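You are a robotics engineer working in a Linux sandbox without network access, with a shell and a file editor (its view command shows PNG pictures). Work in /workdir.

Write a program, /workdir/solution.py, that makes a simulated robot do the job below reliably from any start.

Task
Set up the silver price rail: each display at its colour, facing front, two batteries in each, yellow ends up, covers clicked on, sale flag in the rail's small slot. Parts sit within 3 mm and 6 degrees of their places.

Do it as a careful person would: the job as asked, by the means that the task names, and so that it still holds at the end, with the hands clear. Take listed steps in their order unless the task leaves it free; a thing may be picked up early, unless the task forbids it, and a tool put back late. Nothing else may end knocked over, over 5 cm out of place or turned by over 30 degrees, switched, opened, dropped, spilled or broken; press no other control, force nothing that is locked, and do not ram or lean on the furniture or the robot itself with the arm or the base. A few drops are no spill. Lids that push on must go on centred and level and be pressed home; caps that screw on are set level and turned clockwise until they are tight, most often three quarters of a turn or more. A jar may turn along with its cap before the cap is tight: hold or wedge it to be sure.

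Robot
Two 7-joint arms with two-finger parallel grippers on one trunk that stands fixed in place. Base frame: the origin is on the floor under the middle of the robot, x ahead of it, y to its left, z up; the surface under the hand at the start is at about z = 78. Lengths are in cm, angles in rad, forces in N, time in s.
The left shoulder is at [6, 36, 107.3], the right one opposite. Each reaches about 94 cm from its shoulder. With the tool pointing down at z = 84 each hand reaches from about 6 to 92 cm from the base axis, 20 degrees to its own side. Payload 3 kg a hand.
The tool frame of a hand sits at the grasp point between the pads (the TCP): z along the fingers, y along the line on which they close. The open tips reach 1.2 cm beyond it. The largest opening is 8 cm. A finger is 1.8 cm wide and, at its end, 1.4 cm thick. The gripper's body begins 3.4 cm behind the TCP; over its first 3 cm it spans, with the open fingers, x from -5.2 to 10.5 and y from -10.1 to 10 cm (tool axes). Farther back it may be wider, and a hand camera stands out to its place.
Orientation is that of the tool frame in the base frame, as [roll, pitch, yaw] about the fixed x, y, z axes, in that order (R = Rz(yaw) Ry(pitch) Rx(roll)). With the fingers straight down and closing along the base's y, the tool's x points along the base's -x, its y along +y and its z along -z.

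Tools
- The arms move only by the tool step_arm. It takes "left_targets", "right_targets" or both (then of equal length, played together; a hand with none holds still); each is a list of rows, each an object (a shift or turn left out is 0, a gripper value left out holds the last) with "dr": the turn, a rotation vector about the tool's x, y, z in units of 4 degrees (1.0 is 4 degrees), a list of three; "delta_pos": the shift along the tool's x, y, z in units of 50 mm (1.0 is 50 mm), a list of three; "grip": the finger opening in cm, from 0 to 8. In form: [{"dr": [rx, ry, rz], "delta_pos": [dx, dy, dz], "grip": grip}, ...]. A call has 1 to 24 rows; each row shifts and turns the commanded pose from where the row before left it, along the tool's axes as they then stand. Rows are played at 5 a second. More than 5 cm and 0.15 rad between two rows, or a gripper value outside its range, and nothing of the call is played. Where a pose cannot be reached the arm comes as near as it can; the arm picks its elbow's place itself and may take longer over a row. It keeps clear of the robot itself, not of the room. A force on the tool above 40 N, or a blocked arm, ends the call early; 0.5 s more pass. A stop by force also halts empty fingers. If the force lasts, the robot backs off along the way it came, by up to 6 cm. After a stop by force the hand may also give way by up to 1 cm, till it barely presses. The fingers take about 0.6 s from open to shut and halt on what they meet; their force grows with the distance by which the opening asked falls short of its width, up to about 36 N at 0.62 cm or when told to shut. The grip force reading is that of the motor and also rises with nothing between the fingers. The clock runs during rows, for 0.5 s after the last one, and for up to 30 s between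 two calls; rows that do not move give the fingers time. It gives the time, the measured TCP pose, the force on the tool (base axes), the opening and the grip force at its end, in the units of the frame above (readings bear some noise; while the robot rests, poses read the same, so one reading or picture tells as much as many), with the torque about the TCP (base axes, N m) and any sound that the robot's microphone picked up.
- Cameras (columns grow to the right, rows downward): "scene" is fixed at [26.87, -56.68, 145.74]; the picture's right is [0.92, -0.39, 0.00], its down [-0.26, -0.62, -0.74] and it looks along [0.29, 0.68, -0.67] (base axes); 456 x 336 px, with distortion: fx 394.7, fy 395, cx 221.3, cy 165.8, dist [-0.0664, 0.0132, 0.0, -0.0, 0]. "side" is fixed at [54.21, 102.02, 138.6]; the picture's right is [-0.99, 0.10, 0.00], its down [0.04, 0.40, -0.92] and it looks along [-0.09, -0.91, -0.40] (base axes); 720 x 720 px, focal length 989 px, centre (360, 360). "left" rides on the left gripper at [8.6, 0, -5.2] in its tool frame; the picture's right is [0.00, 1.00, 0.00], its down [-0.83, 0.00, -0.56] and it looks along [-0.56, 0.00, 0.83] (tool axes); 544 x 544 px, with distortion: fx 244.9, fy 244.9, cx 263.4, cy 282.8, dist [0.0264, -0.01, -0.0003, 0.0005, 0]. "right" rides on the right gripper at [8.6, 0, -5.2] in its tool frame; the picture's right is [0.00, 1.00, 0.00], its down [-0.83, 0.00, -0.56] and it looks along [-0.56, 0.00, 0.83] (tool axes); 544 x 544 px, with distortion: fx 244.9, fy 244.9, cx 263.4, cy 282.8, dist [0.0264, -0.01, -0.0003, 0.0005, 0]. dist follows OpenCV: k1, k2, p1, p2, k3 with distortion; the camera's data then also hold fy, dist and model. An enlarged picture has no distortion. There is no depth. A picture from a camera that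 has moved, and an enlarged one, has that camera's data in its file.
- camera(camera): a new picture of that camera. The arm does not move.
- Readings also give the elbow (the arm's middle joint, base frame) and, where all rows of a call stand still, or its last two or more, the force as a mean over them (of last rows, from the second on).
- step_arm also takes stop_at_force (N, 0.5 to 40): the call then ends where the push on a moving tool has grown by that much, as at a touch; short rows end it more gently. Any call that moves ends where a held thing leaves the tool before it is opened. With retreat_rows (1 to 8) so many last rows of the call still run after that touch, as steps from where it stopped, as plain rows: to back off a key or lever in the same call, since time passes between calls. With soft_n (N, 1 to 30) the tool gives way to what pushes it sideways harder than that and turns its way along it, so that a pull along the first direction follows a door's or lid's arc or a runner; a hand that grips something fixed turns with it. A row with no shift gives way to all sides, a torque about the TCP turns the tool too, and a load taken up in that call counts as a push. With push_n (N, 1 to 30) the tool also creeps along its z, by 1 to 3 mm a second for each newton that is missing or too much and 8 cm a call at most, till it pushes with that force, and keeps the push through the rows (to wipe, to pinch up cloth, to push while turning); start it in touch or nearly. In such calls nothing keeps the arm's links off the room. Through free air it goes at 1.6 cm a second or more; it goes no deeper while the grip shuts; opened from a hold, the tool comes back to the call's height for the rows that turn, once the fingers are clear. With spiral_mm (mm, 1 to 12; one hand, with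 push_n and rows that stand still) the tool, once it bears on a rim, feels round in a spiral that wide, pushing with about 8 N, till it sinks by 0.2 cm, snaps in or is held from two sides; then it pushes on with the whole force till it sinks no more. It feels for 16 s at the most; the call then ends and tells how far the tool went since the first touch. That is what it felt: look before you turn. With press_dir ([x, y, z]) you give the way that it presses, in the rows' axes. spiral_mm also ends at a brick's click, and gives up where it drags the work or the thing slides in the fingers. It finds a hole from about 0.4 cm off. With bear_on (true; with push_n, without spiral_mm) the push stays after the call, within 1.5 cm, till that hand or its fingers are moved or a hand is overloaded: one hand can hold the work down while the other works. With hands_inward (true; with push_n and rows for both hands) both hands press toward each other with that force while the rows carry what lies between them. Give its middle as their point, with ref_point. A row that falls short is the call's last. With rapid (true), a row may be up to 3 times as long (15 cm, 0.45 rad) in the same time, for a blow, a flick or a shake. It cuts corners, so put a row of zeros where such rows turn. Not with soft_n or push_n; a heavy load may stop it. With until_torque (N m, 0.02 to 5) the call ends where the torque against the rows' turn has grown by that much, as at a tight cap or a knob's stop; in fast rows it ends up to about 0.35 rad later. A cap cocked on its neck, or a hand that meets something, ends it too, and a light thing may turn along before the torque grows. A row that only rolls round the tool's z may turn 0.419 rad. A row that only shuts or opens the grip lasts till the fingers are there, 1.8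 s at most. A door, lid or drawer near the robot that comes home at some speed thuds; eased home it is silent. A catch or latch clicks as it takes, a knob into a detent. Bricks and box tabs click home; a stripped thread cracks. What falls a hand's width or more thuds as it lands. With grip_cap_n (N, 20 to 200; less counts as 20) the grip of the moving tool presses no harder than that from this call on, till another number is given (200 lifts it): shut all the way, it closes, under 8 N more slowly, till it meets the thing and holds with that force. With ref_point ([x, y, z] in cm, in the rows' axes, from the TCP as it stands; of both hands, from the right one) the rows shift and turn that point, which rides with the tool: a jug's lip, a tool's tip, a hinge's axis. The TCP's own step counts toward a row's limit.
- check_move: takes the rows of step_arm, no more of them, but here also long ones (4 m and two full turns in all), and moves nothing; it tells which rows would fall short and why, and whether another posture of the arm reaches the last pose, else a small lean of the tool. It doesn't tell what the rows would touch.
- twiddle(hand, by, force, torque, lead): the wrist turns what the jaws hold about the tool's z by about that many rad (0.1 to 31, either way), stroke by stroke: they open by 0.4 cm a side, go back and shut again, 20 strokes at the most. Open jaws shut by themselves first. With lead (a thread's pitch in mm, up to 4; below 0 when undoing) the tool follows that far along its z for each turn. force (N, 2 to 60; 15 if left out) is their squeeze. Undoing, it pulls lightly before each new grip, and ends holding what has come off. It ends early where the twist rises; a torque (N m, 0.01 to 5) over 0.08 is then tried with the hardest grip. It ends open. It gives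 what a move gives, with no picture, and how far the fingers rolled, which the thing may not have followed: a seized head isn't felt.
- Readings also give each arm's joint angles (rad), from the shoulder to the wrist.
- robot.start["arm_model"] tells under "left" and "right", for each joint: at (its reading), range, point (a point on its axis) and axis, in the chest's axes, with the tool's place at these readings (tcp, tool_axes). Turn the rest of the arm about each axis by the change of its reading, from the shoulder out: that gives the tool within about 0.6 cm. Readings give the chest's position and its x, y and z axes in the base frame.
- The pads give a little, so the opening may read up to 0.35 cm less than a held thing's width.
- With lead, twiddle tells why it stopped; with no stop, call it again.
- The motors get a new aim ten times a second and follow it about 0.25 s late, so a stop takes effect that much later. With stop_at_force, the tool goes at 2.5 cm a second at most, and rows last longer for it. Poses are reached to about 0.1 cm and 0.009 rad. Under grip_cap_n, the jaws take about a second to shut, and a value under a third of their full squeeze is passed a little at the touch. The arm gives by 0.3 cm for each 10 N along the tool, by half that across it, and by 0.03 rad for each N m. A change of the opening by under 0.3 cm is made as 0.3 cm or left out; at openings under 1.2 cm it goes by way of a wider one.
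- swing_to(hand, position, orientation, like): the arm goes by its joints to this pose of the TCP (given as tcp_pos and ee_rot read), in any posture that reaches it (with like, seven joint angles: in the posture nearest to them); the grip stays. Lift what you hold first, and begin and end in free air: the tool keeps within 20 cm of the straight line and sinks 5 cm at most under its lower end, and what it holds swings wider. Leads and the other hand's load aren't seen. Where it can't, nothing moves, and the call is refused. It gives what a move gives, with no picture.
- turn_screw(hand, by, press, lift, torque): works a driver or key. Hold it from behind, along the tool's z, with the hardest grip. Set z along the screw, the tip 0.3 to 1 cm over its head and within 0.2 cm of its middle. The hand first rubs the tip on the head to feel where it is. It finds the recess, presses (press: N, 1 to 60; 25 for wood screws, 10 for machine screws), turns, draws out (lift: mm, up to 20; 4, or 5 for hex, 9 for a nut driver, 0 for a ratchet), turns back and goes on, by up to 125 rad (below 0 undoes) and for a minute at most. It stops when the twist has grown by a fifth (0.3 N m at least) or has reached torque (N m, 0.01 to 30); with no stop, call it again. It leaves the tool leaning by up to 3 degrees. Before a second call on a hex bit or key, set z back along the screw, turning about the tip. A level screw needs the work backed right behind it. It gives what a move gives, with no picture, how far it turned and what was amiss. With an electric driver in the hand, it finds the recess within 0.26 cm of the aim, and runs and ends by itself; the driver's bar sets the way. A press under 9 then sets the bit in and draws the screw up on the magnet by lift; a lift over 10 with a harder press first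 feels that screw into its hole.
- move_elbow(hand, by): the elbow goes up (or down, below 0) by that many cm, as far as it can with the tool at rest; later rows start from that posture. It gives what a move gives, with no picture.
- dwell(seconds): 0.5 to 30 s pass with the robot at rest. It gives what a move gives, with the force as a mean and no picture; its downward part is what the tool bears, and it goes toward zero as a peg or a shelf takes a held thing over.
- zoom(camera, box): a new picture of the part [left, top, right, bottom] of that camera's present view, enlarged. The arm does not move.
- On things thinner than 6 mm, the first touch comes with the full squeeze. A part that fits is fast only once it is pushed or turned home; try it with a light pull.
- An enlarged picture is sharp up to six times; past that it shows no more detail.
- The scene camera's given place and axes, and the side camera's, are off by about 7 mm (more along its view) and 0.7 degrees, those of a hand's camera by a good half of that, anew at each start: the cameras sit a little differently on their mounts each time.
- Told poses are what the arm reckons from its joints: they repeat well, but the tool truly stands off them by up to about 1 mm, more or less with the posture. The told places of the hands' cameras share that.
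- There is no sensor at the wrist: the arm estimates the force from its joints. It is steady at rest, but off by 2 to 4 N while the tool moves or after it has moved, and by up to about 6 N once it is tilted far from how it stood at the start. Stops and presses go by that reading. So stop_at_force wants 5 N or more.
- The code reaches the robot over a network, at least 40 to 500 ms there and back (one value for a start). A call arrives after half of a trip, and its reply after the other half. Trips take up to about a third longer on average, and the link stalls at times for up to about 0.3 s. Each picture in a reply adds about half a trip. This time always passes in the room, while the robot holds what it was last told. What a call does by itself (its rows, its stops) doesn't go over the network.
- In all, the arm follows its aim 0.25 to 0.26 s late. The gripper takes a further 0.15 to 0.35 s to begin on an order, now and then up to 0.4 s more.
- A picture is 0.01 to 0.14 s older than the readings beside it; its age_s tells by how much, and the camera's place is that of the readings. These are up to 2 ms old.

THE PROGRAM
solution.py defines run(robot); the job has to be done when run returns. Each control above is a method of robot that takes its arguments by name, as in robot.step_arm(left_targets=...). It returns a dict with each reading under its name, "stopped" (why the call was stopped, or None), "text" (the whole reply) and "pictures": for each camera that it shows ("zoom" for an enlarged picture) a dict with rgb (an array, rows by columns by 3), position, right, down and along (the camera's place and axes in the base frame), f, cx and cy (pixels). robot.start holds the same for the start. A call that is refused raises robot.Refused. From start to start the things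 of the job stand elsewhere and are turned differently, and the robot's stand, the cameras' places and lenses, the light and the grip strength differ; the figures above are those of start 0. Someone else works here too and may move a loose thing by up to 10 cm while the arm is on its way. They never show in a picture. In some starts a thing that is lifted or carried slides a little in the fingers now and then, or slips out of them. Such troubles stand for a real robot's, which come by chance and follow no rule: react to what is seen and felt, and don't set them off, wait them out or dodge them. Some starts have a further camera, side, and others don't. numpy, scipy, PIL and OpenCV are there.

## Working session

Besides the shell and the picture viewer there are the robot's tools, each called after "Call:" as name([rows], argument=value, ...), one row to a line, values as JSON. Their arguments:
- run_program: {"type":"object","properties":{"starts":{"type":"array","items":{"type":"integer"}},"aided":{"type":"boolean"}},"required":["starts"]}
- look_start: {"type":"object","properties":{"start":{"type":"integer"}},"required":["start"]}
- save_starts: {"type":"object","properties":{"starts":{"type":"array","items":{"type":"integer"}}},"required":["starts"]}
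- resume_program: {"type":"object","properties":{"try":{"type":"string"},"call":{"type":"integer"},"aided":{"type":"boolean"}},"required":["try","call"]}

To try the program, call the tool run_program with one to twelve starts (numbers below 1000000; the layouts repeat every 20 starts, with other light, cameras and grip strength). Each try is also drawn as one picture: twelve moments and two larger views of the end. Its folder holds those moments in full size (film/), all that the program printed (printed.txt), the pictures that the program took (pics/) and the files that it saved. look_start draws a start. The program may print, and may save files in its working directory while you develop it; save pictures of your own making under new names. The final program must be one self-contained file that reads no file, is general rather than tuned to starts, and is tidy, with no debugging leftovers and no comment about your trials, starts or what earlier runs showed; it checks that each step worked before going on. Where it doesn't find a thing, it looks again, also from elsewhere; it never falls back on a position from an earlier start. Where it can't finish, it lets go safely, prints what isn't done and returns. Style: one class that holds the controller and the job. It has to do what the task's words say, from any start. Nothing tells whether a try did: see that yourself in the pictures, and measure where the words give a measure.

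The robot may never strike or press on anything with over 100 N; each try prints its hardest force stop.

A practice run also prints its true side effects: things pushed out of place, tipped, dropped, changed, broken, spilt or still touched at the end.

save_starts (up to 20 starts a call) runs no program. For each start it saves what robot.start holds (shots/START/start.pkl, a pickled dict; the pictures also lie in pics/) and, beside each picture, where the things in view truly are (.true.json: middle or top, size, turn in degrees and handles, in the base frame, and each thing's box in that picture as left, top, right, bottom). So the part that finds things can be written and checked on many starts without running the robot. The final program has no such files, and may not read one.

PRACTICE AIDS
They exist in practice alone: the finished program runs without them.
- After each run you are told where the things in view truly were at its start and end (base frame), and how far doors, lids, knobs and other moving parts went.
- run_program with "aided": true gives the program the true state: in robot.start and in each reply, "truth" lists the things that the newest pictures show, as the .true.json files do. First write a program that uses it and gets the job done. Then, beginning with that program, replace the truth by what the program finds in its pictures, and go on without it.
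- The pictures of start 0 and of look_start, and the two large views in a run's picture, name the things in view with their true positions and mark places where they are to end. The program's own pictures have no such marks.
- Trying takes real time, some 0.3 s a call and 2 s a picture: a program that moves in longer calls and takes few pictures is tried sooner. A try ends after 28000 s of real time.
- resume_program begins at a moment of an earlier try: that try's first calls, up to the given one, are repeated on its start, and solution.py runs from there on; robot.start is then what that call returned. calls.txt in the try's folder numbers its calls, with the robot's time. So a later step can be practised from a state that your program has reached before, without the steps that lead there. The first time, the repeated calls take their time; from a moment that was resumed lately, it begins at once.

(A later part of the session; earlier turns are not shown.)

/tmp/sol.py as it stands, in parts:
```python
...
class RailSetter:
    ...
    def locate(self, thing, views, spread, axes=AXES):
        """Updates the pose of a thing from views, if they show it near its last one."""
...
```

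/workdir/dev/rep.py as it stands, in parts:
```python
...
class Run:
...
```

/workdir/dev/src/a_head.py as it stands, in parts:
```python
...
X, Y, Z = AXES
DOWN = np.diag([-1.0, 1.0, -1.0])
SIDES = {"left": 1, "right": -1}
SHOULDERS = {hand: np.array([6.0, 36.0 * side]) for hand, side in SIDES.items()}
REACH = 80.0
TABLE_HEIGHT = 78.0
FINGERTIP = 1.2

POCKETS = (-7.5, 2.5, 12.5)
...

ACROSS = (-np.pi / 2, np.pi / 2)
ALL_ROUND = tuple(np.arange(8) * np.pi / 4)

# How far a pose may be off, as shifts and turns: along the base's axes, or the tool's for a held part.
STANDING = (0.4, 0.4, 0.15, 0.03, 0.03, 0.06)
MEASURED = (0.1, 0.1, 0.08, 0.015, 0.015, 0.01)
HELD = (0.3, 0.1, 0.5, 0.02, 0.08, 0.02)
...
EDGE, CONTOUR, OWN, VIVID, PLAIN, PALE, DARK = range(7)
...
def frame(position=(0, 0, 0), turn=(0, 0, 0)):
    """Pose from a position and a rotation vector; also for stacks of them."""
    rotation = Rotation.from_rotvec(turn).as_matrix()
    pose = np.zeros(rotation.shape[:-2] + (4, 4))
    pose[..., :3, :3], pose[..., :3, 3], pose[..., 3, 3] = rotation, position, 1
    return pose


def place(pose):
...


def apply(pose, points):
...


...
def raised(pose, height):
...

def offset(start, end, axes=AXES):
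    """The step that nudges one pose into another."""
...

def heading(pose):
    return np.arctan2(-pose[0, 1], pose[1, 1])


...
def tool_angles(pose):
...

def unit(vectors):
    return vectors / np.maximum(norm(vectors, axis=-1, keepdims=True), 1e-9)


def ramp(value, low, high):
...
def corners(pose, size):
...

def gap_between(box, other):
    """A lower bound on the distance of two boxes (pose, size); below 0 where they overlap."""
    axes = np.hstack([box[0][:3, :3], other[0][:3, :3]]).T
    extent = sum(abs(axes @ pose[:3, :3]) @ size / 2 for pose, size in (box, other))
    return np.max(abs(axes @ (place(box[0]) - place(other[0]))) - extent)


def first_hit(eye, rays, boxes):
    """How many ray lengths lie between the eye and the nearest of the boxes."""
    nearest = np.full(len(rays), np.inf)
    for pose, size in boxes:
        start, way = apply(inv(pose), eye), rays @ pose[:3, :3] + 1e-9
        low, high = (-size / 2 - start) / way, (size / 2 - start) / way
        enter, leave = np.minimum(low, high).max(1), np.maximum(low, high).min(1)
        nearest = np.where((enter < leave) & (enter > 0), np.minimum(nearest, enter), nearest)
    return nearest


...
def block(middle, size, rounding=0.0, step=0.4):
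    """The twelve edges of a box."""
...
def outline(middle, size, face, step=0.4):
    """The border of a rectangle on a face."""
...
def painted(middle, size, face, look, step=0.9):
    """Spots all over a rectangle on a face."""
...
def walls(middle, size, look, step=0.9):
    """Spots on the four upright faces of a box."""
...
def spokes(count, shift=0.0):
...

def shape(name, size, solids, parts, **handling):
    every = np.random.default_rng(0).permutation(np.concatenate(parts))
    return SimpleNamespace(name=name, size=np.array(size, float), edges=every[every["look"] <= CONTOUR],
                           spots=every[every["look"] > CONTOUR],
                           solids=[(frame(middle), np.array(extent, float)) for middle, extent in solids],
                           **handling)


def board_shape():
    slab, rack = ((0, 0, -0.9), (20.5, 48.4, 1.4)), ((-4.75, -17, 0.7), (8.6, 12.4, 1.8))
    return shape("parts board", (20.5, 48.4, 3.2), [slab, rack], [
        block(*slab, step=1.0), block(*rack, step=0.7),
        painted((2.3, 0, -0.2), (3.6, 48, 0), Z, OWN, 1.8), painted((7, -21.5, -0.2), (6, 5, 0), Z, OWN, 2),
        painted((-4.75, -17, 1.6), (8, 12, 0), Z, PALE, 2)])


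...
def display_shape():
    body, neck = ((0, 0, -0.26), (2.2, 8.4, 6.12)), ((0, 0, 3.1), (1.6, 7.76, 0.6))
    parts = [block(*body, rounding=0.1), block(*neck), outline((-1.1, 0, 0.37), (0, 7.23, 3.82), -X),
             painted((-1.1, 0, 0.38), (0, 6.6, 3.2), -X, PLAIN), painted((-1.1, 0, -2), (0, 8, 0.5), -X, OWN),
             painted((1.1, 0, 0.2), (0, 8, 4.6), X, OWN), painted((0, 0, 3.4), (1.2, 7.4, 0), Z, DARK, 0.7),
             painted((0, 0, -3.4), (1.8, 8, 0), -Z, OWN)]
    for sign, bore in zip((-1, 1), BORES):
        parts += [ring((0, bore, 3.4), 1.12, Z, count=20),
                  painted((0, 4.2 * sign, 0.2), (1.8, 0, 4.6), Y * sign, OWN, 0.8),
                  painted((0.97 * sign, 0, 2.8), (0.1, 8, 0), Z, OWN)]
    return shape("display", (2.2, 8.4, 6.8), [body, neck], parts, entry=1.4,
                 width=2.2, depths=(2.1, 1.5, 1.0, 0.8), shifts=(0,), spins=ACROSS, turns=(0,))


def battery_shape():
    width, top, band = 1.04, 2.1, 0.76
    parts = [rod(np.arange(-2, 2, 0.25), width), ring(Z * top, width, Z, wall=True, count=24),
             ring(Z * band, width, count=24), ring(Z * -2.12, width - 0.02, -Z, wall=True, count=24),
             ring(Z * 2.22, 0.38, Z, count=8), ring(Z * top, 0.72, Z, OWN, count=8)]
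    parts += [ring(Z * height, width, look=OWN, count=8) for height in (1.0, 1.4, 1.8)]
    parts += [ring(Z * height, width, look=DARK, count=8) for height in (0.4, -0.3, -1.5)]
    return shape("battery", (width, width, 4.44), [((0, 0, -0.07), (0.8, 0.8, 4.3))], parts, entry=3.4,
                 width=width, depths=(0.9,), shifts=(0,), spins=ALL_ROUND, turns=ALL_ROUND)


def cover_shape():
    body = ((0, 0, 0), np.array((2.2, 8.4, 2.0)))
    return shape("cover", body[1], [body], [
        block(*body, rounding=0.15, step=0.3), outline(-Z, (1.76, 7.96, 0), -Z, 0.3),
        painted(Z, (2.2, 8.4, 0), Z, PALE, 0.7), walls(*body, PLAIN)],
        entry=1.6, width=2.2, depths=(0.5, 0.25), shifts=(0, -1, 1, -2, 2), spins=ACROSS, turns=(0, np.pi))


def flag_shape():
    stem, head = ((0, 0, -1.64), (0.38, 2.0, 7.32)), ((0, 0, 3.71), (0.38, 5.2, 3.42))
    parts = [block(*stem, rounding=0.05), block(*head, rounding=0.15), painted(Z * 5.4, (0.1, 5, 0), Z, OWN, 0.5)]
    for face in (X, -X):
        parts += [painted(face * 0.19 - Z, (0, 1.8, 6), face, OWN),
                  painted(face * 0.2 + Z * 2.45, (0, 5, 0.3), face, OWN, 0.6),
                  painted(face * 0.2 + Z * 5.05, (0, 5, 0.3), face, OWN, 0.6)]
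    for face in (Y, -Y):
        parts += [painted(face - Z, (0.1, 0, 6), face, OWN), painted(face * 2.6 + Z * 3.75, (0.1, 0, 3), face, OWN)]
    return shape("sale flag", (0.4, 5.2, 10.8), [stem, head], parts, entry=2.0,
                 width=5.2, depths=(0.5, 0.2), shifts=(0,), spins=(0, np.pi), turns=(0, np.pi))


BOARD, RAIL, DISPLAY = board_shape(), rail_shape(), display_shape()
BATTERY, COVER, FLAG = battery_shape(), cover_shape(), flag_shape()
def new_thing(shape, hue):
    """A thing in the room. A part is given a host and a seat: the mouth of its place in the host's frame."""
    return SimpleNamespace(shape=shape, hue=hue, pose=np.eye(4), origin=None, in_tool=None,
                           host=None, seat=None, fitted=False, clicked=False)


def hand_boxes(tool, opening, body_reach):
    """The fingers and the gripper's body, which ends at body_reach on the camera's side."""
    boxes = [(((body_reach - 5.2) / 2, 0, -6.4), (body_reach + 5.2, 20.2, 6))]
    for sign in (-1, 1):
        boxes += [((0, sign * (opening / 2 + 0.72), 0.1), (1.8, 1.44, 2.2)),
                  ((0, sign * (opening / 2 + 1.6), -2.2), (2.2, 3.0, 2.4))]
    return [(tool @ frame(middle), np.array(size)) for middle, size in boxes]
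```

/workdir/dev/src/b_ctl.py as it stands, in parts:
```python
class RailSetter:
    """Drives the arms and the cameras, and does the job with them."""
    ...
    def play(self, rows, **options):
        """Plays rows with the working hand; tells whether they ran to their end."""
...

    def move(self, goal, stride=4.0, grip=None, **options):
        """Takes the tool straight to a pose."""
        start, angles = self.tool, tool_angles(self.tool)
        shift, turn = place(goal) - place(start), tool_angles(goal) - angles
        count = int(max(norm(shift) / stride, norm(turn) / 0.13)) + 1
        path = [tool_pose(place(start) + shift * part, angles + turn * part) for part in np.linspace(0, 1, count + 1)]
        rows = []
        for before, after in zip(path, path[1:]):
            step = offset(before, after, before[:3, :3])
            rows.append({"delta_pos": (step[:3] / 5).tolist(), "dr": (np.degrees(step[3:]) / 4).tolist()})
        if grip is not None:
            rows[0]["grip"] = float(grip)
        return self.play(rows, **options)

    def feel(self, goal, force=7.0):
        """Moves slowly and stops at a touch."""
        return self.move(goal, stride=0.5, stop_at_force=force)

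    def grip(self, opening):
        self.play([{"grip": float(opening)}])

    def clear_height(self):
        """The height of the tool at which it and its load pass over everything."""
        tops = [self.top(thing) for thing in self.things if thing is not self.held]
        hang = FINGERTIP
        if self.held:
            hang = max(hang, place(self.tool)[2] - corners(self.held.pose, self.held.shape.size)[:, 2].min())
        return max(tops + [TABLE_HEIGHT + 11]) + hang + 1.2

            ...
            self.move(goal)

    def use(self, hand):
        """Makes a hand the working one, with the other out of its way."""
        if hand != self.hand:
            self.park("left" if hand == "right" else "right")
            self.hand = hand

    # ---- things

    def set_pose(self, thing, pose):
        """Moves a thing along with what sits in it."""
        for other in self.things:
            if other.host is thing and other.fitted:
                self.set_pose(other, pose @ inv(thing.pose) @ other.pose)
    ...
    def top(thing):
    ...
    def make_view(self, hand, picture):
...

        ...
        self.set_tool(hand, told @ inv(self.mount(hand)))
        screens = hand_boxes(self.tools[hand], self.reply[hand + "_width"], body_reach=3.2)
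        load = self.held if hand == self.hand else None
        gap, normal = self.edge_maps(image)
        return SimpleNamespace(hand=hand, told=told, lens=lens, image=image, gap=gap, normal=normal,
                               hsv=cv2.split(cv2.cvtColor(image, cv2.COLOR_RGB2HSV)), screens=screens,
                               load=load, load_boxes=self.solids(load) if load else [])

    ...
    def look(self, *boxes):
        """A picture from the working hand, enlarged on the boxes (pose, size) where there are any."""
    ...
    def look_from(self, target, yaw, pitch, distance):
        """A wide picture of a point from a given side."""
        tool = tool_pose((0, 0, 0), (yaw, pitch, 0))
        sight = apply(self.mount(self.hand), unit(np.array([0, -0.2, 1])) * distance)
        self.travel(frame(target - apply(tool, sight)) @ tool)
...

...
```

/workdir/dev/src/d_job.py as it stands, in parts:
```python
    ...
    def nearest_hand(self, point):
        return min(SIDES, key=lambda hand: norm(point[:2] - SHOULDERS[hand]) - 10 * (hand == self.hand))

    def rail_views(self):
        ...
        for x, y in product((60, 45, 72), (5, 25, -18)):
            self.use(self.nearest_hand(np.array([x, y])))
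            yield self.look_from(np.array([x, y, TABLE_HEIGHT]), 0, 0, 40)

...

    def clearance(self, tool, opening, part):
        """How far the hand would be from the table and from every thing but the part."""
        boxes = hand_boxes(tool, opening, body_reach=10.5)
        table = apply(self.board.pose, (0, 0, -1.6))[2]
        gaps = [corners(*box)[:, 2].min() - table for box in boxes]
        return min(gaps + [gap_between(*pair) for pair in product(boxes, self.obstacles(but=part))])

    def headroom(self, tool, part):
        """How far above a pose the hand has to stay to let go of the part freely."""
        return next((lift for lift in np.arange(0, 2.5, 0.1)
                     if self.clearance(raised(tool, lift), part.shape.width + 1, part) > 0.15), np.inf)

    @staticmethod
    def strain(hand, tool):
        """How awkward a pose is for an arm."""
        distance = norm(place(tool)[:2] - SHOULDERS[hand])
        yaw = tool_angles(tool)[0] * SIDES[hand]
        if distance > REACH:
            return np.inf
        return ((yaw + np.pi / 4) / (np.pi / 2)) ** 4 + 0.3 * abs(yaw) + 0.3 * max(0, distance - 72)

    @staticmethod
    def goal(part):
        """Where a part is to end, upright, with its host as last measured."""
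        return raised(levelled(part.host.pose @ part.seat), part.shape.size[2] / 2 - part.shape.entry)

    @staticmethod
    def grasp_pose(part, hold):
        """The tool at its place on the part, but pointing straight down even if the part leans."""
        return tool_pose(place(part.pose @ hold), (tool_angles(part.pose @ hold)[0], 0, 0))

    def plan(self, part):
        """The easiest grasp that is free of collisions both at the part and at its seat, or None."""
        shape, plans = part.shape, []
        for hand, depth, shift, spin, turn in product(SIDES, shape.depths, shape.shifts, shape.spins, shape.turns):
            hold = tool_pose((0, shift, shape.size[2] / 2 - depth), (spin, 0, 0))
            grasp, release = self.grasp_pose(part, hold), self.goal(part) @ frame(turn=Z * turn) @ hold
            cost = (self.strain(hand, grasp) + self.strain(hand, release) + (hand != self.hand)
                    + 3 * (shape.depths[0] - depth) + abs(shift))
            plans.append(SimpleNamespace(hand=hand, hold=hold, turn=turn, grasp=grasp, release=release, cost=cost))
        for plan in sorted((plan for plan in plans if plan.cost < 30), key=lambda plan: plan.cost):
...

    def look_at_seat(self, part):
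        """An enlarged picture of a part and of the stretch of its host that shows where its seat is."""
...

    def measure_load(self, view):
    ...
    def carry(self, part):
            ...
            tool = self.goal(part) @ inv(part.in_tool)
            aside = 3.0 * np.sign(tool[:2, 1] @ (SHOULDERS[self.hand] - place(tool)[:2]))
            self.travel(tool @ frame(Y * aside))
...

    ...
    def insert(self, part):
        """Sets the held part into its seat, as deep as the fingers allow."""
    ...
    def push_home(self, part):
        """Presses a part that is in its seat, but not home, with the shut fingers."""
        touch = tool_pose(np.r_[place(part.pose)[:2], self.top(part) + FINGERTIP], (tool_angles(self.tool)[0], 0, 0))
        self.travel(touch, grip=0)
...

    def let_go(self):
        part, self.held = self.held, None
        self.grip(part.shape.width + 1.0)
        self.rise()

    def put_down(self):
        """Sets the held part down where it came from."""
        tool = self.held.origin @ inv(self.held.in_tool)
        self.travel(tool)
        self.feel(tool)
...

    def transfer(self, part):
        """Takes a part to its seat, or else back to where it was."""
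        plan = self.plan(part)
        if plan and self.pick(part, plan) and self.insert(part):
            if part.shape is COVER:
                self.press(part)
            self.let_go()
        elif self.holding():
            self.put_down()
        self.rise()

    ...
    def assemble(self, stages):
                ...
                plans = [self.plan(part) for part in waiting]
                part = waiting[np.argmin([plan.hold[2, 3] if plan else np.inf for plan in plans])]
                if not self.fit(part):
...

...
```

View /tmp/a.png

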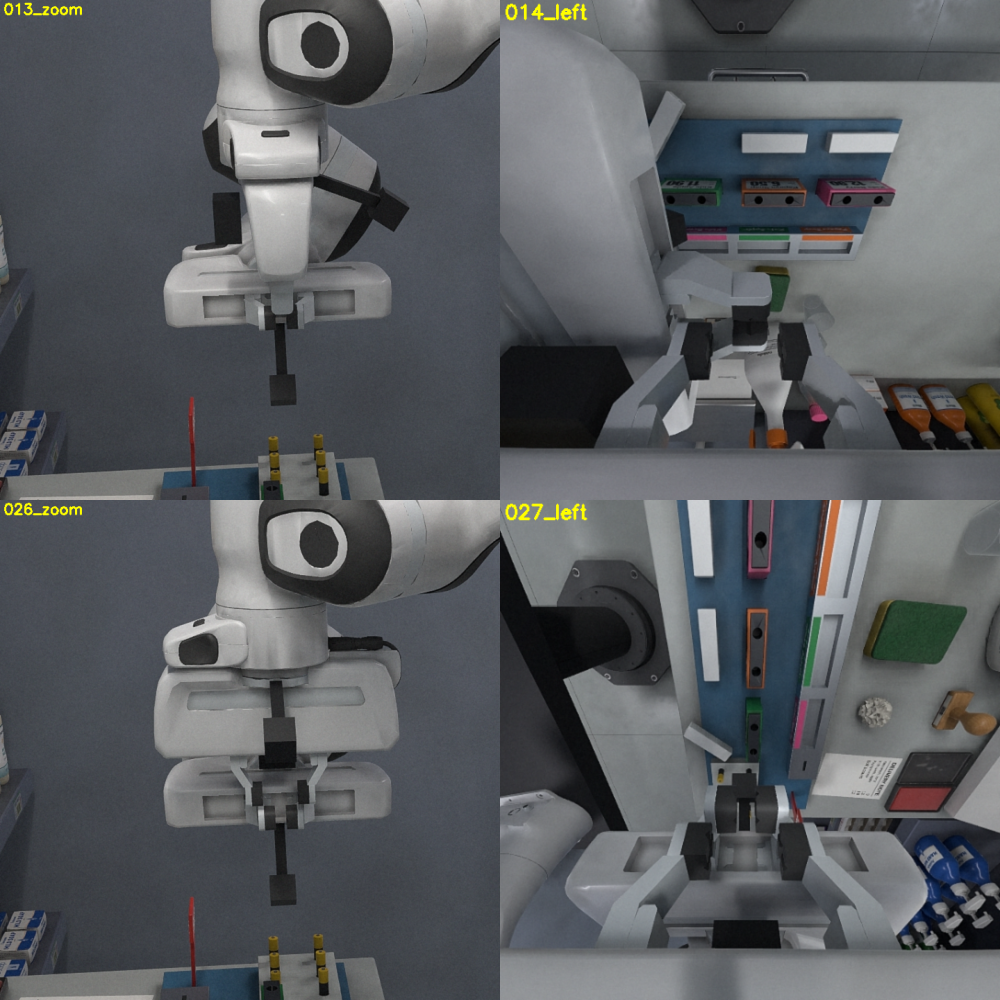

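```bash
cd /workdir/dev; cp -r src src_v2
python3 - <<'EOF'
import re
p='src/a_head.py'; s=open(p).read()
def rep(a,b,cnt=1):
    global s
    assert a in s,a
    s=s.replace(a,b,cnt)
rep('''DOWN = np.diag([-1.0, 1.0, -1.0])
SIDES = {"left": 1, "right": -1}
SHOULDERS = {hand: np.array([6.0, 36.0 * side]) for hand, side in SIDES.items()}
REACH = 80.0
TABLE_HEIGHT = 78.0
FINGERTIP = 1.2
''','''DOWN = np.diag([-1.0, 1.0, -1.0, 1.0])
SIDES = {"left": 1, "right": -1}
OTHER = {"left": "right", "right": "left"}
SHOULDERS = {hand: np.array([6.0, 36.0 * side, 107.3]) for hand, side in SIDES.items()}
TABLE_HEIGHT = 78.0
FINGERTIP = 1.2
# The gripper's body as boxes that reach back to the wrist: least x, most x, half of y, front z. The camera is last.
PALM = ((-2.0, 2.0, 10.3, -3.4), (-2.8, 2.8, 10.3, -6.0), (-5.3, 0.0, 1.9, -3.5), (-5.5, 5.5, 9.5, -10.0),
        (0.0, 10.6, 1.5, -3.6))
''')
rep('''ACROSS = (-np.pi / 2, np.pi / 2)
ALL_ROUND = tuple(np.arange(8) * np.pi / 4)

''','')
rep('''MEASURED = (''','''LOOSE = (0.3, 0.3, 0.3, 0.06, 0.06, 0.06)
MEASURED = (''')
a=s.index('def heading(pose):'); b=s.index('def unit(vectors):')
s=s[:a]+'''def backed(tool, distance):
    return tool @ frame(-Z * distance)


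def heading(pose):
    return np.arctan2(pose[..., 1, 0] - pose[..., 0, 1], pose[..., 0, 0] + pose[..., 1, 1])


def levelled(pose):
    return frame(place(pose), Z * heading(pose))


def tool_pose(position, yaw=0.0, tilt=(0, 0)):
    """Pose of a tool that points down, is turned by yaw and then tilted about the base's x and y."""
    return frame(position, (*tilt, 0)) @ frame(turn=Z * yaw) @ DOWN


def tool_yaw(tool):
    return heading(tool @ DOWN)


def tool_tilt(tool):
    return offset(tool_pose(place(tool), tool_yaw(tool)), tool)[3:5]


'''+s[b:]
a=s.index('def gap_between('); b=s.index('def first_hit(')
s=s[:a]+'''def gap_between(boxes, others):
    """A lower bound on the distance of two groups of boxes (poses, size); below 0 where they overlap."""
    least = np.inf
    for (back, size), (pose, other_size) in product([(inv(pose), size) for pose, size in boxes], others):
        between = back @ pose
        turn, shift = between[..., :3, :3], place(between)
        first = abs(shift) - (size + abs(turn) @ other_size) / 2
        second = abs(np.einsum("...i,...ij->...j", shift, turn)) - (other_size + size @ abs(turn)) / 2
        least = np.minimum(least, np.maximum(first, second).max(-1))
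    return least


'''+s[b:]
a=s.index('def shape(name'); b=s.index('def board_shape')
s=s[:a]+'''def holds_on(box, closing, ways, shifts, depths):
    """Holds on a box: the tool comes along a way, shifted off the middle, and reaches in by a depth."""
    middle, size = np.array(box)
    holds = []
    for way, shift, depth, flip in product(ways, shifts, depths, (1, -1)):
        side = np.cross(closing, way)
        tool = frame(middle + side * shift - way * (abs(way) @ size / 2 - depth))
        tool[:3, :3] = np.c_[flip * side, flip * closing, way]
        holds.append((tool, norm(closing * size), 3 * (depths[0] - depth) + abs(shift)))
    return holds


def shape(name, size, solids, parts, entry=0.0, turns=1, holds=()):
    """A kind of thing. A part goes entry deep into its seat, which takes it in so many turns about z."""
    every = np.random.default_rng(0).permutation(np.concatenate(parts))
    holds = np.array(list(holds), [("tool", "f8", (4, 4)), ("width", "f8"), ("cost", "f8")])
    return SimpleNamespace(name=name, size=np.array(size, float), edges=every[every["look"] <= CONTOUR],
                           spots=every[every["look"] > CONTOUR], entry=entry, holds=holds,
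                           solids=[(frame(middle), np.array(extent, float)) for middle, extent in solids],
                           turns=frame(turn=np.outer(np.arange(turns), Z) * 2 * np.pi / turns))


'''+s[b:]
rep('''    return shape("display", (2.2, 8.4, 6.8), [body, neck], parts, entry=1.4,
                 width=2.2, depths=(2.1, 1.5, 1.0, 0.8), shifts=(0,), spins=ACROSS, turns=(0,))
''','''    whole = ((0, 0, 0), (2.2, 8.4, 6.8))
    holds = (holds_on(whole, X, (-Z, Z), (0,), (2.1, 1.5, 1.0, 0.7, 0.4))
             + holds_on(whole, X, (-Y, Y), (0, -1.8, 1.8), (2.0, 1.0))
             + holds_on(whole, Z, (-X, X), (0, -1.5, 1.5, -3, 3), (0.9, 0.5, 0.0)))
    return shape("display", whole[1], [body, neck], parts, entry=1.4, holds=holds)
''')
rep('''    return shape("battery", (width, width, 4.44), [((0, 0, -0.07), (0.8, 0.8, 4.3))], parts, entry=3.4,
                 width=width, depths=(0.9,), shifts=(0,), spins=ALL_ROUND, turns=ALL_ROUND)
''','''    whole = ((0, 0, 0), (width, width, 4.44))
    holds = holds_on(whole, Y, (-X, X), (0, -0.7, 0.7, -1.4, 1.4), (-0.15, -0.35))
    holds += [hold for closing in spokes(8)[:4] for hold in holds_on(whole, closing, (-Z, Z), (0,), (0.9, 0.4))]
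    return shape("battery", whole[1], [((0, 0, -0.07), (0.8, 0.8, 4.3))], parts, entry=3.4, turns=8, holds=holds)
''')
rep('''    return shape("cover", body[1], [body], [
        block(*body, rounding=0.15, step=0.3), outline(-Z, (1.76, 7.96, 0), -Z, 0.3),
        painted(Z, (2.2, 8.4, 0), Z, PALE, 0.7), walls(*body, PLAIN)],
        entry=1.6, width=2.2, depths=(0.5, 0.25), shifts=(0, -1, 1, -2, 2), spins=ACROSS, turns=(0, np.pi))
''','''    parts = [block(*body, rounding=0.15, step=0.3), outline(-Z, (1.76, 7.96, 0), -Z, 0.3),
             painted(Z, (2.2, 8.4, 0), Z, PALE, 0.7), walls(*body, PLAIN)]
    holds = (holds_on(body, X, (-Z,), (0, -1, 1, -2, 2), (0.5, 0.25))
             + holds_on(body, X, (Z,), (0, -1.5, 1.5, -3, 3), (0.6, 0.25))
             + holds_on(body, Z, (-X, X), (0, -1.5, 1.5, -3, 3), (0.9, 0.5))
             + holds_on(body, X, (-Y, Y), (0,), (1.2, 0.5)))
    return shape("cover", body[1], [body], parts, entry=1.6, turns=2, holds=holds)
''')
rep('''    return shape("sale flag", (0.4, 5.2, 10.8), [stem, head], parts, entry=2.0,
                 width=5.2, depths=(0.5, 0.2), shifts=(0,), spins=(0, np.pi), turns=(0, np.pi))
''','''    holds = (holds_on(head, Y, (-Z,), (0,), (0.5, 0.2)) + holds_on(stem, Y, (Z,), (0,), (1.5,))
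             + holds_on(head, Y, (-X, X), (0,), (-0.7, -0.9))
             + holds_on(((0, 0, 0.6), stem[1]), Y, (-X, X), (0,), (-0.7, -0.9))
             + holds_on(stem, Y, (-X, X), (-0.8, 0.8, -2.4, 2.4), (-0.7, -0.9)))
    return shape("sale flag", (0.4, 5.2, 10.8), [stem, head], parts, entry=2.0, turns=2, holds=holds)
''')
rep('''origin=None, in_tool=None,
''','''home=None, in_tool=None, width=None,
''')
a=s.index('def hand_boxes(')
s=s[:a]+'''def hand_boxes(tool, opening):
    """The fingers, the body and the camera of a hand; also for stacks of poses and openings."""
    boxes = []
    for sign in (-1, 1):
        finger = np.multiply.outer(np.minimum(opening, 8) / 2, sign * Y)
        boxes += [(finger + (0, sign * 0.72, 0.1), (1.8, 1.44, 2.2)), (finger + (0, sign * 1.6, -2.2), (2.2, 3.0, 2.4))]
    boxes += [(((low + high) / 2, 0, front - 8), (high - low, 2 * half, 16)) for low, high, half, front in PALM]
    return [(tool @ frame(middle), np.array(size, float)) for middle, size in boxes]


def strain(hand, tool):
    """How awkward poses are for an arm, by its reach and the roll of its wrist; infinite where it can't take them."""
    axes, flange = tool[..., :3, :3], place(backed(tool, 20.7)) - SHOULDERS[hand]
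    forearm = np.einsum("...i,...ij->...j", unit(flange * (0.7, 0.7, 1) - 30 * Z), axes) * (1, 1, 0)
    reach = norm(flange - 8.8 * np.einsum("...ij,...j->...i", axes, unit(forearm)), axis=-1)
    yaw, roll = SIDES[hand] * tool_yaw(tool), SIDES[hand] * np.arctan2(-forearm[..., 1], -forearm[..., 0])
    roll = yaw + (roll - yaw + np.pi) % (2 * np.pi) - np.pi
    able = (reach < 71.3) & (abs(roll + 0.75) < 2.55) & (abs(yaw) < 2.95) & (norm(forearm, axis=-1) > 0.35)
    return np.where(able, ((roll + 0.6) / 1.8) ** 4 + 0.3 * abs(yaw) + 0.3 * np.maximum(0, reach - 63), np.inf)


'''
rep('''    rotation = Rotation.from_rotvec(turn).as_matrix()
    pose = np.zeros(rotation.shape[:-2] + (4, 4))
    pose[..., :3, :3], pose[..., :3, 3], pose[..., 3, 3] = rotation, position, 1
''','''    pose = np.zeros(np.broadcast_shapes(np.shape(position), np.shape(turn))[:-1] + (4, 4))
    pose[..., :3, :3], pose[..., :3, 3], pose[..., 3, 3] = Rotation.from_rotvec(turn).as_matrix(), position, 1
''')
open(p,'w').write(s)

p='src/b_ctl.py'; s=open(p).read()
a=s.index('    def move(self'); b=s.index('    def feel(self')
s=s[:a]+'''    def move(self, goal, stride=None, grip=None, **options):
        """Takes the tool straight to a pose, more gently with a load."""
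        stride = stride or (1.5 if self.held else 4.0)
        start, end = (np.r_[place(tool), tool_yaw(tool), tool_tilt(tool)] for tool in (self.tool, goal))
        count = int(max(norm((end - start)[:3]) / stride, norm((end - start)[3:]) / 0.12)) + 1
        path = [tool_pose(stop[:3], stop[3], stop[4:]) for stop in np.linspace(start, end, count + 1)]
        rows = []
        for before, after in zip(path, path[1:]):
            step = offset(before, after, before[:3, :3])
            rows.append({"delta_pos": (step[:3] / 5).tolist(), "dr": (np.degrees(step[3:]) / 4).tolist()})
        if grip is not None:
            rows[0]["grip"] = min(8.0, float(grip))
        return self.play(rows, **options)

'''+s[b:]
rep('''{"grip": float(opening)}''','''{"grip": min(8.0, float(opening))}''')
a=s.index('    def clear_height(self'); b=s.index('    # ---- things')
s=s[:a]+'''    def overhead(self, tool):
        """A pose drawn back along the fingers till the hand and its load pass over everything."""
        boxes = hand_boxes(tool, 8) + (self.solids(self.held, tool @ self.held.in_tool) if self.held else [])
        tops = [self.top(thing) for thing in self.things if thing is not self.held] + [TABLE_HEIGHT + 11]
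        climb = max(tops) + 1.2 - min(corners(*box)[:, 2].min() for box in boxes)
        return backed(tool, max(0.0, climb) / max(0.5, -tool[2, 2]))

    def rise(self):
        goal = self.overhead(self.tool)
        if norm(place(goal) - place(self.tool)) < 0.3:
            return True
        return self.feel(goal, force=15) if self.held else self.move(goal)

    def travel(self, goal, grip=None):
        """Goes up, then across to a pose, or to above it where it lies low."""
        goal = self.overhead(goal)
        if not (self.rise() and self.move(goal, grip=grip)):
            return False
        return norm(place(goal) - place(self.tool)) < 0.8 or self.move(goal)

    def park(self, hand):
        self.hand = hand
        goal = tool_pose((36, 46 * SIDES[hand], 110))
        if norm(place(goal) - place(self.tool)) > 3:
            self.move(raised(self.tool, max(0.0, 102 - place(self.tool)[2])))
            self.move(goal)

    def use(self, hand):
        """Makes a hand the working one, with the other out of its way."""
        if hand != self.hand:
            self.park(OTHER[hand])
            self.hand = hand

'''+s[b:]
rep('''        screens = hand_boxes(self.tools[hand], self.reply[hand + "_width"], body_reach=3.2)
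''','''        own, other = (hand_boxes(self.tools[side], self.reply[side + "_width"]) for side in (hand, OTHER[hand]))
''')
rep('screens=screens,','screens=own[:-1] + other,')
rep('''        tool = tool_pose((0, 0, 0), (yaw, pitch, 0))
''','''        tool = frame(turn=Z * yaw) @ frame(turn=Y * pitch) @ DOWN
''')
open(p,'w').write(s)

p='src/d_job.py'; s=open(p).read()
rep('norm(point[:2] - SHOULDERS[hand])','norm(point - SHOULDERS[hand])')
rep('self.nearest_hand(np.array([x, y]))','self.nearest_hand(np.array([x, y, TABLE_HEIGHT]))')
a=s.index('    def clearance(self'); b=s.index('    def look_at_seat(self')
s=s[:a]+'''    def clearance(self, tool, opening, part):
        """How far the hand would be from every thing but the part; the fingertips may just touch the board."""
        ground = self.solids(self.board) + [(self.board.pose @ frame(-6.6 * Z), np.array([300, 300, 10]))]
        boxes = [(raised(pose, -0.4), size) for pose, size in ground]
        boxes += [box for thing in self.things if thing is not part and thing is not self.board for box in self.solids(thing)]
        return gap_between(hand_boxes(tool, opening), boxes)

    def headroom(self, tool, part):
        """How far above a pose the hand has to stay to let go of the part freely."""
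        lifts = np.arange(0, 2.5, 0.1)
        free = self.clearance(frame(np.outer(lifts, Z)) @ tool, part.width + 1, part) > 0.15
        return lifts[free.argmax()] if free.any() else np.inf

    @staticmethod
    def goal(part):
        """Where a part is to end, upright, with its host as last measured."""
        return raised(levelled(part.host.pose @ part.seat), part.shape.size[2] / 2 - part.shape.entry)

    @staticmethod
    def grasp_pose(part, hold):
        """The tool at its place on the part; straight down where it would lean only a little."""
        tool = part.pose @ hold["tool"]
        return tool_pose(place(tool), tool_yaw(tool)) if tool[2, 2] < -0.995 else tool

    def meeting(self, left, right):
        """Where a part is passed on: over the board, with the hands in these holds slanting evenly toward it."""
        across = unit(right[..., :3, 2] - left[..., :3, 2] + 0.001 * left[..., :3, 1])
        ahead = unit(np.cross(left[..., :3, 2] + right[..., :3, 2] + 0.3 * left[..., :3, 0], across))
        pose = frame(place(self.board.pose) + 24 * Z + 0 * across)
        pose[..., :3, :3] = np.stack([ahead, across, np.cross(ahead, across)], -2)
        return pose

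    def passing_costs(self, left, right):
        """How hard it is for the two hands to take these holds on one part at the same time."""
        gap = gap_between(*(hand_boxes(hold["tool"], hold["width"] + 1.2) for hold in (left, right)))
        pose = self.meeting(left["tool"], right["tool"])
        cost = strain("left", pose @ left["tool"]) + strain("right", pose @ right["tool"])
        return np.where(gap > 0.3, cost + 2 * ramp(gap, 1.0, 0.3), np.inf)

    def seating_costs(self, part, hand):
        """How hard it is to seat a part, for each of its turns and holds."""
        shape = part.shape
        tools = raised(self.goal(part), max(0.2, shape.entry - 1.8)) @ shape.turns[:, None] @ shape.holds["tool"]
        free = (self.clearance(tools, shape.holds["width"] + 1, part) > 0.15) & (tools[..., 2, 2] < -0.99)
        return np.where(free, strain(hand, tools), np.inf)

    def choose(self, part, taking_costs):
        """The next hold, from which the part gets seated with the fewest hand-overs and the least strain."""
        holds = part.shape.holds
        seating = {hand: self.seating_costs(part, hand) for hand in SIDES}
        to_go = {hand: seating[hand].min(0) + holds["cost"] for hand in SIDES}
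        for passes in range(3):
            if passes:
                passing = self.passing_costs(holds[:, None], holds)
                to_go = {"left": (passing + to_go["right"]).min(1) + holds["cost"],
                         "right": (passing.T + to_go["left"]).min(1) + holds["cost"]}
            cost, hand, index = min((cost, hand, index) for hand, costs in taking_costs.items()
                                    for index, cost in enumerate(costs + to_go[hand]))
            if cost < np.inf:
                return SimpleNamespace(hand=hand, hold=holds[index], passes=passes,
                                       turn=part.shape.turns[seating[hand][:, index].argmin()])
        return None

    def plan(self, part):
        """How to pick a part up from where it is, or None if the hands can't get at it."""
        holds = part.shape.holds
        tools = np.array([self.grasp_pose(part, hold) for hold in holds])
        narrow, wide = (self.clearance(tools, holds["width"] + play, part) > 0.15 for play in (1, 2))
        costs = np.where(narrow & (tools[:, 2, 2] < -0.65), 0.5 * ~wide + 10 * (1 + tools[:, 2, 2]), np.inf)
        plan = self.choose(part, {hand: costs + strain(hand, tools) + (hand != self.hand) for hand in SIDES})
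        if plan:
            roomy = self.clearance(self.grasp_pose(part, plan.hold), plan.hold["width"] + 2, part) > 0.15
            plan.opening = plan.hold["width"] + 1 + roomy
        return plan

    # ---- handling

    @staticmethod
    def box(thing):
        return thing.pose, thing.shape.size

    def holding(self):
        """Tells whether the part is still between the fingers."""
        if self.held and self.opening < 0.55 * self.held.width:
            self.held = None
        return self.held is not None

    def grasp(self, part, hold):
        """Closes in on a part that lies ahead of the open fingers, and shuts them on it."""
        opening = self.opening
        spread = STANDING if part.pose[2, 2] > 0.99 else LOOSE
        if not self.locate(part, [self.look(self.box(part))], spread):
            return False
        tool = self.grasp_pose(part, hold)
        self.move(backed(tool, FINGERTIP + 0.6 - apply(inv(tool), corners(*self.box(part)))[:, 2].min()))
        if not self.locate(part, [self.look(self.box(part))], spread):
            return False
        tool = self.grasp_pose(part, hold)
        if not self.feel(tool) and apply(inv(self.tool), place(tool))[2] > 0.35:
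            return False
        self.grip(0)
        if abs(self.opening - hold["width"]) > 0.35:
            self.grip(opening)
            return False
        return True

    def take(self, part):
        """Notes that the working hand now holds a part."""
        self.held, part.in_tool, part.width = part, inv(self.tool) @ part.pose, self.opening

    def pick(self, part, plan):
        """Takes the part and draws it out of its place."""
        self.use(plan.hand)
        self.travel(self.grasp_pose(part, plan.hold), grip=plan.opening)
        if not self.grasp(part, plan.hold):
            return False
        self.take(part)
        self.rise()
        return self.holding()

    def hand_over(self, part):
        """Passes the held part to the other hand; returns that hand's plan, or None if it went wrong."""
        giver, taker = self.hand, OTHER[self.hand]
        self.measure_load(self.look(self.box(part)))
        holds = {giver: {"tool": inv(part.in_tool), "width": part.width}, taker: part.shape.holds}
        plan = self.choose(part, {taker: self.passing_costs(holds["left"], holds["right"])})
        if not plan:
            return None
        holds[taker] = plan.hold
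        self.travel(self.meeting(holds["left"]["tool"], holds["right"]["tool"]) @ inv(part.in_tool))
        if not self.holding():
            return None
        self.hand, self.held = taker, None
        self.move(backed(part.pose @ plan.hold["tool"], 20), grip=plan.hold["width"] + 1.2)
        self.move(backed(part.pose @ plan.hold["tool"], 7))
        keeper = taker if self.grasp(part, plan.hold) else giver
        self.hand = OTHER[keeper]
        self.grip(holds[self.hand]["width"] + 1.2)
        self.move(backed(self.tool, 14), stride=2)
        self.use(keeper)
        self.take(part)
        return plan if keeper == taker and self.holding() else None

'''+s[b:]
rep('''(SHOULDERS[self.hand] - place(tool)[:2])''','''(SHOULDERS[self.hand] - place(tool))[:2]''')
rep('''(tool_angles(self.tool)[0], 0, 0))''','''tool_yaw(self.tool))''')
rep('''self.grip(part.shape.width + 1.0)''','''self.grip(part.width + 1.0)''')
rep('''        """Sets the held part down where it came from."""
        tool = self.held.origin @ inv(self.held.in_tool)
''','''        """Sets the held part down where it came from."""
        tool = self.held.origin @ inv(self.held.in_tool)
''')
rep('''        plan = self.plan(part)
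        if plan and self.pick(part, plan) and self.insert(part):
''','''        plan = self.plan(part)
        plan = plan if plan and self.pick(part, plan) else None
        while plan and plan.passes:
            plan = self.hand_over(part)
        if plan:
            part.seat = part.seat @ plan.turn
        if plan and self.insert(part):
''')
rep('''plan.hold[2, 3] if plan else np.inf''','''100 * plan.passes + plan.hold["cost"] if plan else np.inf''')
open(p,'w').write(s)
EOF
cat > p1.py <<'EOF'
# offline planner test from a state dump
from off import *
SH={x.name:x for x in (BOARD,RAIL,DISPLAY,BATTERY,COVER,FLAG)}
def load(path):
    c=RailSetter.__new__(RailSetter); c.random=np.random.default_rng(0); c.held=None
    th,rest=pickle.load(open(path,'rb')); vars(c).update(rest)
    c.things=[SimpleNamespace(**{**vars(new_thing(None,None)),**t,'shape':SH[t['shape']]}) for t in th]
    for t in c.things: t.host=None if t.host is None else c.things[t.host]
    c.rail,c.board=c.things[:2]; return c
def show(p):
    return 'None' if not p else f"{p.hand[0]} passes {p.passes} at {place(p.hold['tool'])} way {p.hold['tool'][:3,2]} cl {p.hold['tool'][:3,1]} c {p.hold['cost']:.1f}"
if __name__=='__main__':
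    print({k:len(v.holds) for k,v in SH.items()})
    import glob
    for f in sorted(glob.glob('/workdir/runs/021_start7/state_*'))+sorted(glob.glob('/workdir/runs/021_start3/state_*'),key=lambda f:int(f.split('_')[-1][:-4]))[3::3]:
        c=load(f); print(f)
        kind=next(k for k in (DISPLAY,BATTERY,COVER,FLAG) if any(t.shape is k and not t.fitted for t in c.things))
        for t in c.things:
            if t.shape is kind and not t.fitted:
                t0=time.time(); p=c.plan(t); print('  ',t.shape.name,place(t.pose),show(p),'%.2f'%(time.time()-t0), p and '%.2f %.2f'%(tool_yaw(c.grasp_pose(t,p.hold)),tool_yaw(c.goal(t)@p.turn@p.hold['tool'])))
EOF
python3 p1.py
```

```text
{'parts board': 0, 'rail': 0, 'display': 104, 'battery': 72, 'cover': 88, 'sale flag': 54}
/workdir/runs/021_start7/state_24.pkl
   display [63.42 15.51 81.96] r passes 0 at [0.  0.  1.3] way [-0. -0. -1.] cl [-1. -0. -0.] c 0.0 0.03 1.57 1.57
   display [63.48 -7.4  81.93] r passes 0 at [0.  0.  1.3] way [-0. -0. -1.] cl [-1. -0. -0.] c 0.0 0.03 1.57 1.57
   display [63.46  4.06 81.93] l passes 0 at [0.  0.  1.3] way [-0. -0. -1.] cl [1. 0. 0.] c 0.0 0.03 -1.57 -1.57
/workdir/runs/021_start7/state_45.pkl
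   display [63.48 -7.4  81.93] r passes 0 at [0.  0.  2.7] way [-0. -0. -1.] cl [-1. -0. -0.] c 4.2 0.03 1.57 1.57
   display [63.46  4.06 81.93] l passes 0 at [0.  0.  1.3] way [-0. -0. -1.] cl [1. 0. 0.] c 0.0 0.03 -1.57 -1.57
/workdir/runs/021_start7/state_72.pkl
   display [63.48 -7.4  81.93] l passes 0 at [0.  0.  2.7] way [-0. -0. -1.] cl [1. 0. 0.] c 4.2 0.03 -1.57 -1.57
/workdir/runs/021_start3/state_108.pkl
   battery [ 43.05 -15.92  81.86] l passes 0 at [0.   0.   1.32] way [-0. -0. -1.] cl [0.71 0.71 0.  ] c 0.0 0.07 -0.78 0.00
   battery [ 48.06 -15.92  81.89] l passes 0 at [0.   0.   1.32] way [-0. -0. -1.] cl [0. 1. 0.] c 0.0 0.07 0.00 0.00
   battery [ 48.05 -20.43  81.85] l passes 0 at [0.   0.   1.32] way [-0. -0. -1.] cl [0.71 0.71 0.  ] c 0.0 0.08 -0.78 -0.00
   battery [ 43.04 -24.9   81.88] l passes 0 at [0.   0.   1.32] way [-0. -0. -1.] cl [0.71 0.71 0.  ] c 0.0 0.08 -0.78 -0.78
   battery [ 43.03 -20.4   81.85] l passes 0 at [0.   0.   1.32] way [-0. -0. -1.] cl [0.71 0.71 0.  ] c 0.0 0.07 -0.78 -0.00
   battery [ 48.06 -24.93  81.88] r passes 0 at [0.   0.   1.32] way [-0. -0. -1.] cl [0. 1. 0.] c 0.0 0.07 0.00 0.01
/workdir/runs/021_start3/state_175.pkl
   battery [ 43.05 -15.92  81.86] l passes 0 at [0.   0.   1.32] way [-0. -0. -1.] cl [0.71 0.71 0.  ] c 0.0 0.08 -0.78 0.00
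   battery [ 48.06 -15.92  81.89] l passes 0 at [0.   0.   1.32] way [-0. -0. -1.] cl [0. 1. 0.] c 0.0 0.09 0.00 0.00
   battery [ 43.03 -20.4   81.85] l passes 0 at [0.   0.   1.32] way [-0. -0. -1.] cl [0.71 0.71 0.  ] c 0.0 0.08 -0.78 0.00
/workdir/runs/021_start3/state_238.pkl
   cover [44.25 -9.82 80.33] l passes 0 at [0.  0.  0.5] way [-0. -0. -1.] cl [1. 0. 0.] c 0.0 0.04 -1.62 -1.56
   cover [44.14  1.89 80.34] l passes 0 at [0.  0.  0.5] way [-0. -0. -1.] cl [-1. -0. -0.] c 0.0 0.04 -1.33 -1.57
   cover [42.54 15.56 80.33] l passes 0 at [0.  0.  0.5] way [-0. -0. -1.] cl [1. 0. 0.] c 0.0 0.05 -1.57 -1.57
/workdir/runs/021_start3/state_312.pkl
   sale flag [ 56.92 -23.43  83.48] r passes 0 at [0.   0.   4.92] way [-0. -0. -1.] cl [0. 1. 0.] c 0.0 0.03 -0.01 0.00
```

```bash
cd /workdir/dev; python3 - <<'EOF'
from rep import *
R=Run('021_start14')
for n,v in enumerate(R.V):
    if 55<v['call']<66: print(n,v['call'],v['hand'],place(v['tool']),[t for t in v['truth'] if t['name']=='price display' and t['tilt']>10])
R=Run('021_start8')
for n,v in enumerate(R.V):
    if 99<v['call']<108: print(n,v['call'],v['hand'],place(v['tool']),[t for t in v['truth'] if t['name']=='battery' and t['tilt']>10])
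EOF
ls /workdir/runs/021_start3/state*; ls /workdir/runs/020_start0/state* /workdir/runs/018_start0/state*
```

```text
21 58 left [ 67.31   9.16 101.8 ] [{'name': 'price display', 'centre': [61.7, 8.9, 81.2], 'size': [8.4, 2.2, 6.8], 'yaw': -82.0, 'tilt': 77, 'foot_top_z': [79.0, 83.4]}]
22 60 left [ 58.85  11.76 101.49] [{'name': 'price display', 'centre': [61.7, 8.9, 81.2], 'size': [8.4, 2.2, 6.8], 'yaw': -82.0, 'tilt': 77, 'foot_top_z': [79.0, 83.4]}]
23 62 left [ 63.77   7.69 102.09] [{'name': 'price display', 'centre': [61.7, 8.9, 81.2], 'size': [8.4, 2.2, 6.8], 'yaw': -82.0, 'tilt': 77, 'foot_top_z': [79.0, 83.4]}]
24 64 left [ 62.83   8.91 101.96] [{'name': 'price display', 'centre': [61.7, 8.9, 81.2], 'size': [8.4, 2.2, 6.8], 'yaw': -82.0, 'tilt': 77, 'foot_top_z': [79.0, 83.4]}]
36 104 right [ 56.95 -14.97 101.68] [{'name': 'battery', 'centre': [53.0, -13.3, 81.7], 'size': [1.0, 1.0, 4.4], 'yaw': -1.0, 'tilt': 90, 'foot_top_z': [81.1, 82.3]}]
37 106 right [ 48.27 -17.59 101.5 ] [{'name': 'battery', 'centre': [53.0, -13.3, 81.7], 'size': [1.0, 1.0, 4.4], 'yaw': -1.0, 'tilt': 90, 'foot_top_z': [81.1, 82.3]}]
/workdir/runs/021_start3/state_108.pkl
/workdir/runs/021_start3/state_133.pkl
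/workdir/runs/021_start3/state_154.pkl
/workdir/runs/021_start3/state_175.pkl
/workdir/runs/021_start3/state_196.pkl
/workdir/runs/021_start3/state_217.pkl
/workdir/runs/021_start3/state_238.pkl
/workdir/runs/021_start3/state_24.pkl
/workdir/runs/021_start3/state_263.pkl
/workdir/runs/021_start3/state_287.pkl
/workdir/runs/021_start3/state_312.pkl
/workdir/runs/021_start3/state_60.pkl
/workdir/runs/021_start3/state_83.pkl
/workdir/runs/018_start0/state_300.pkl
/workdir/runs/020_start0/state_0.pkl
```

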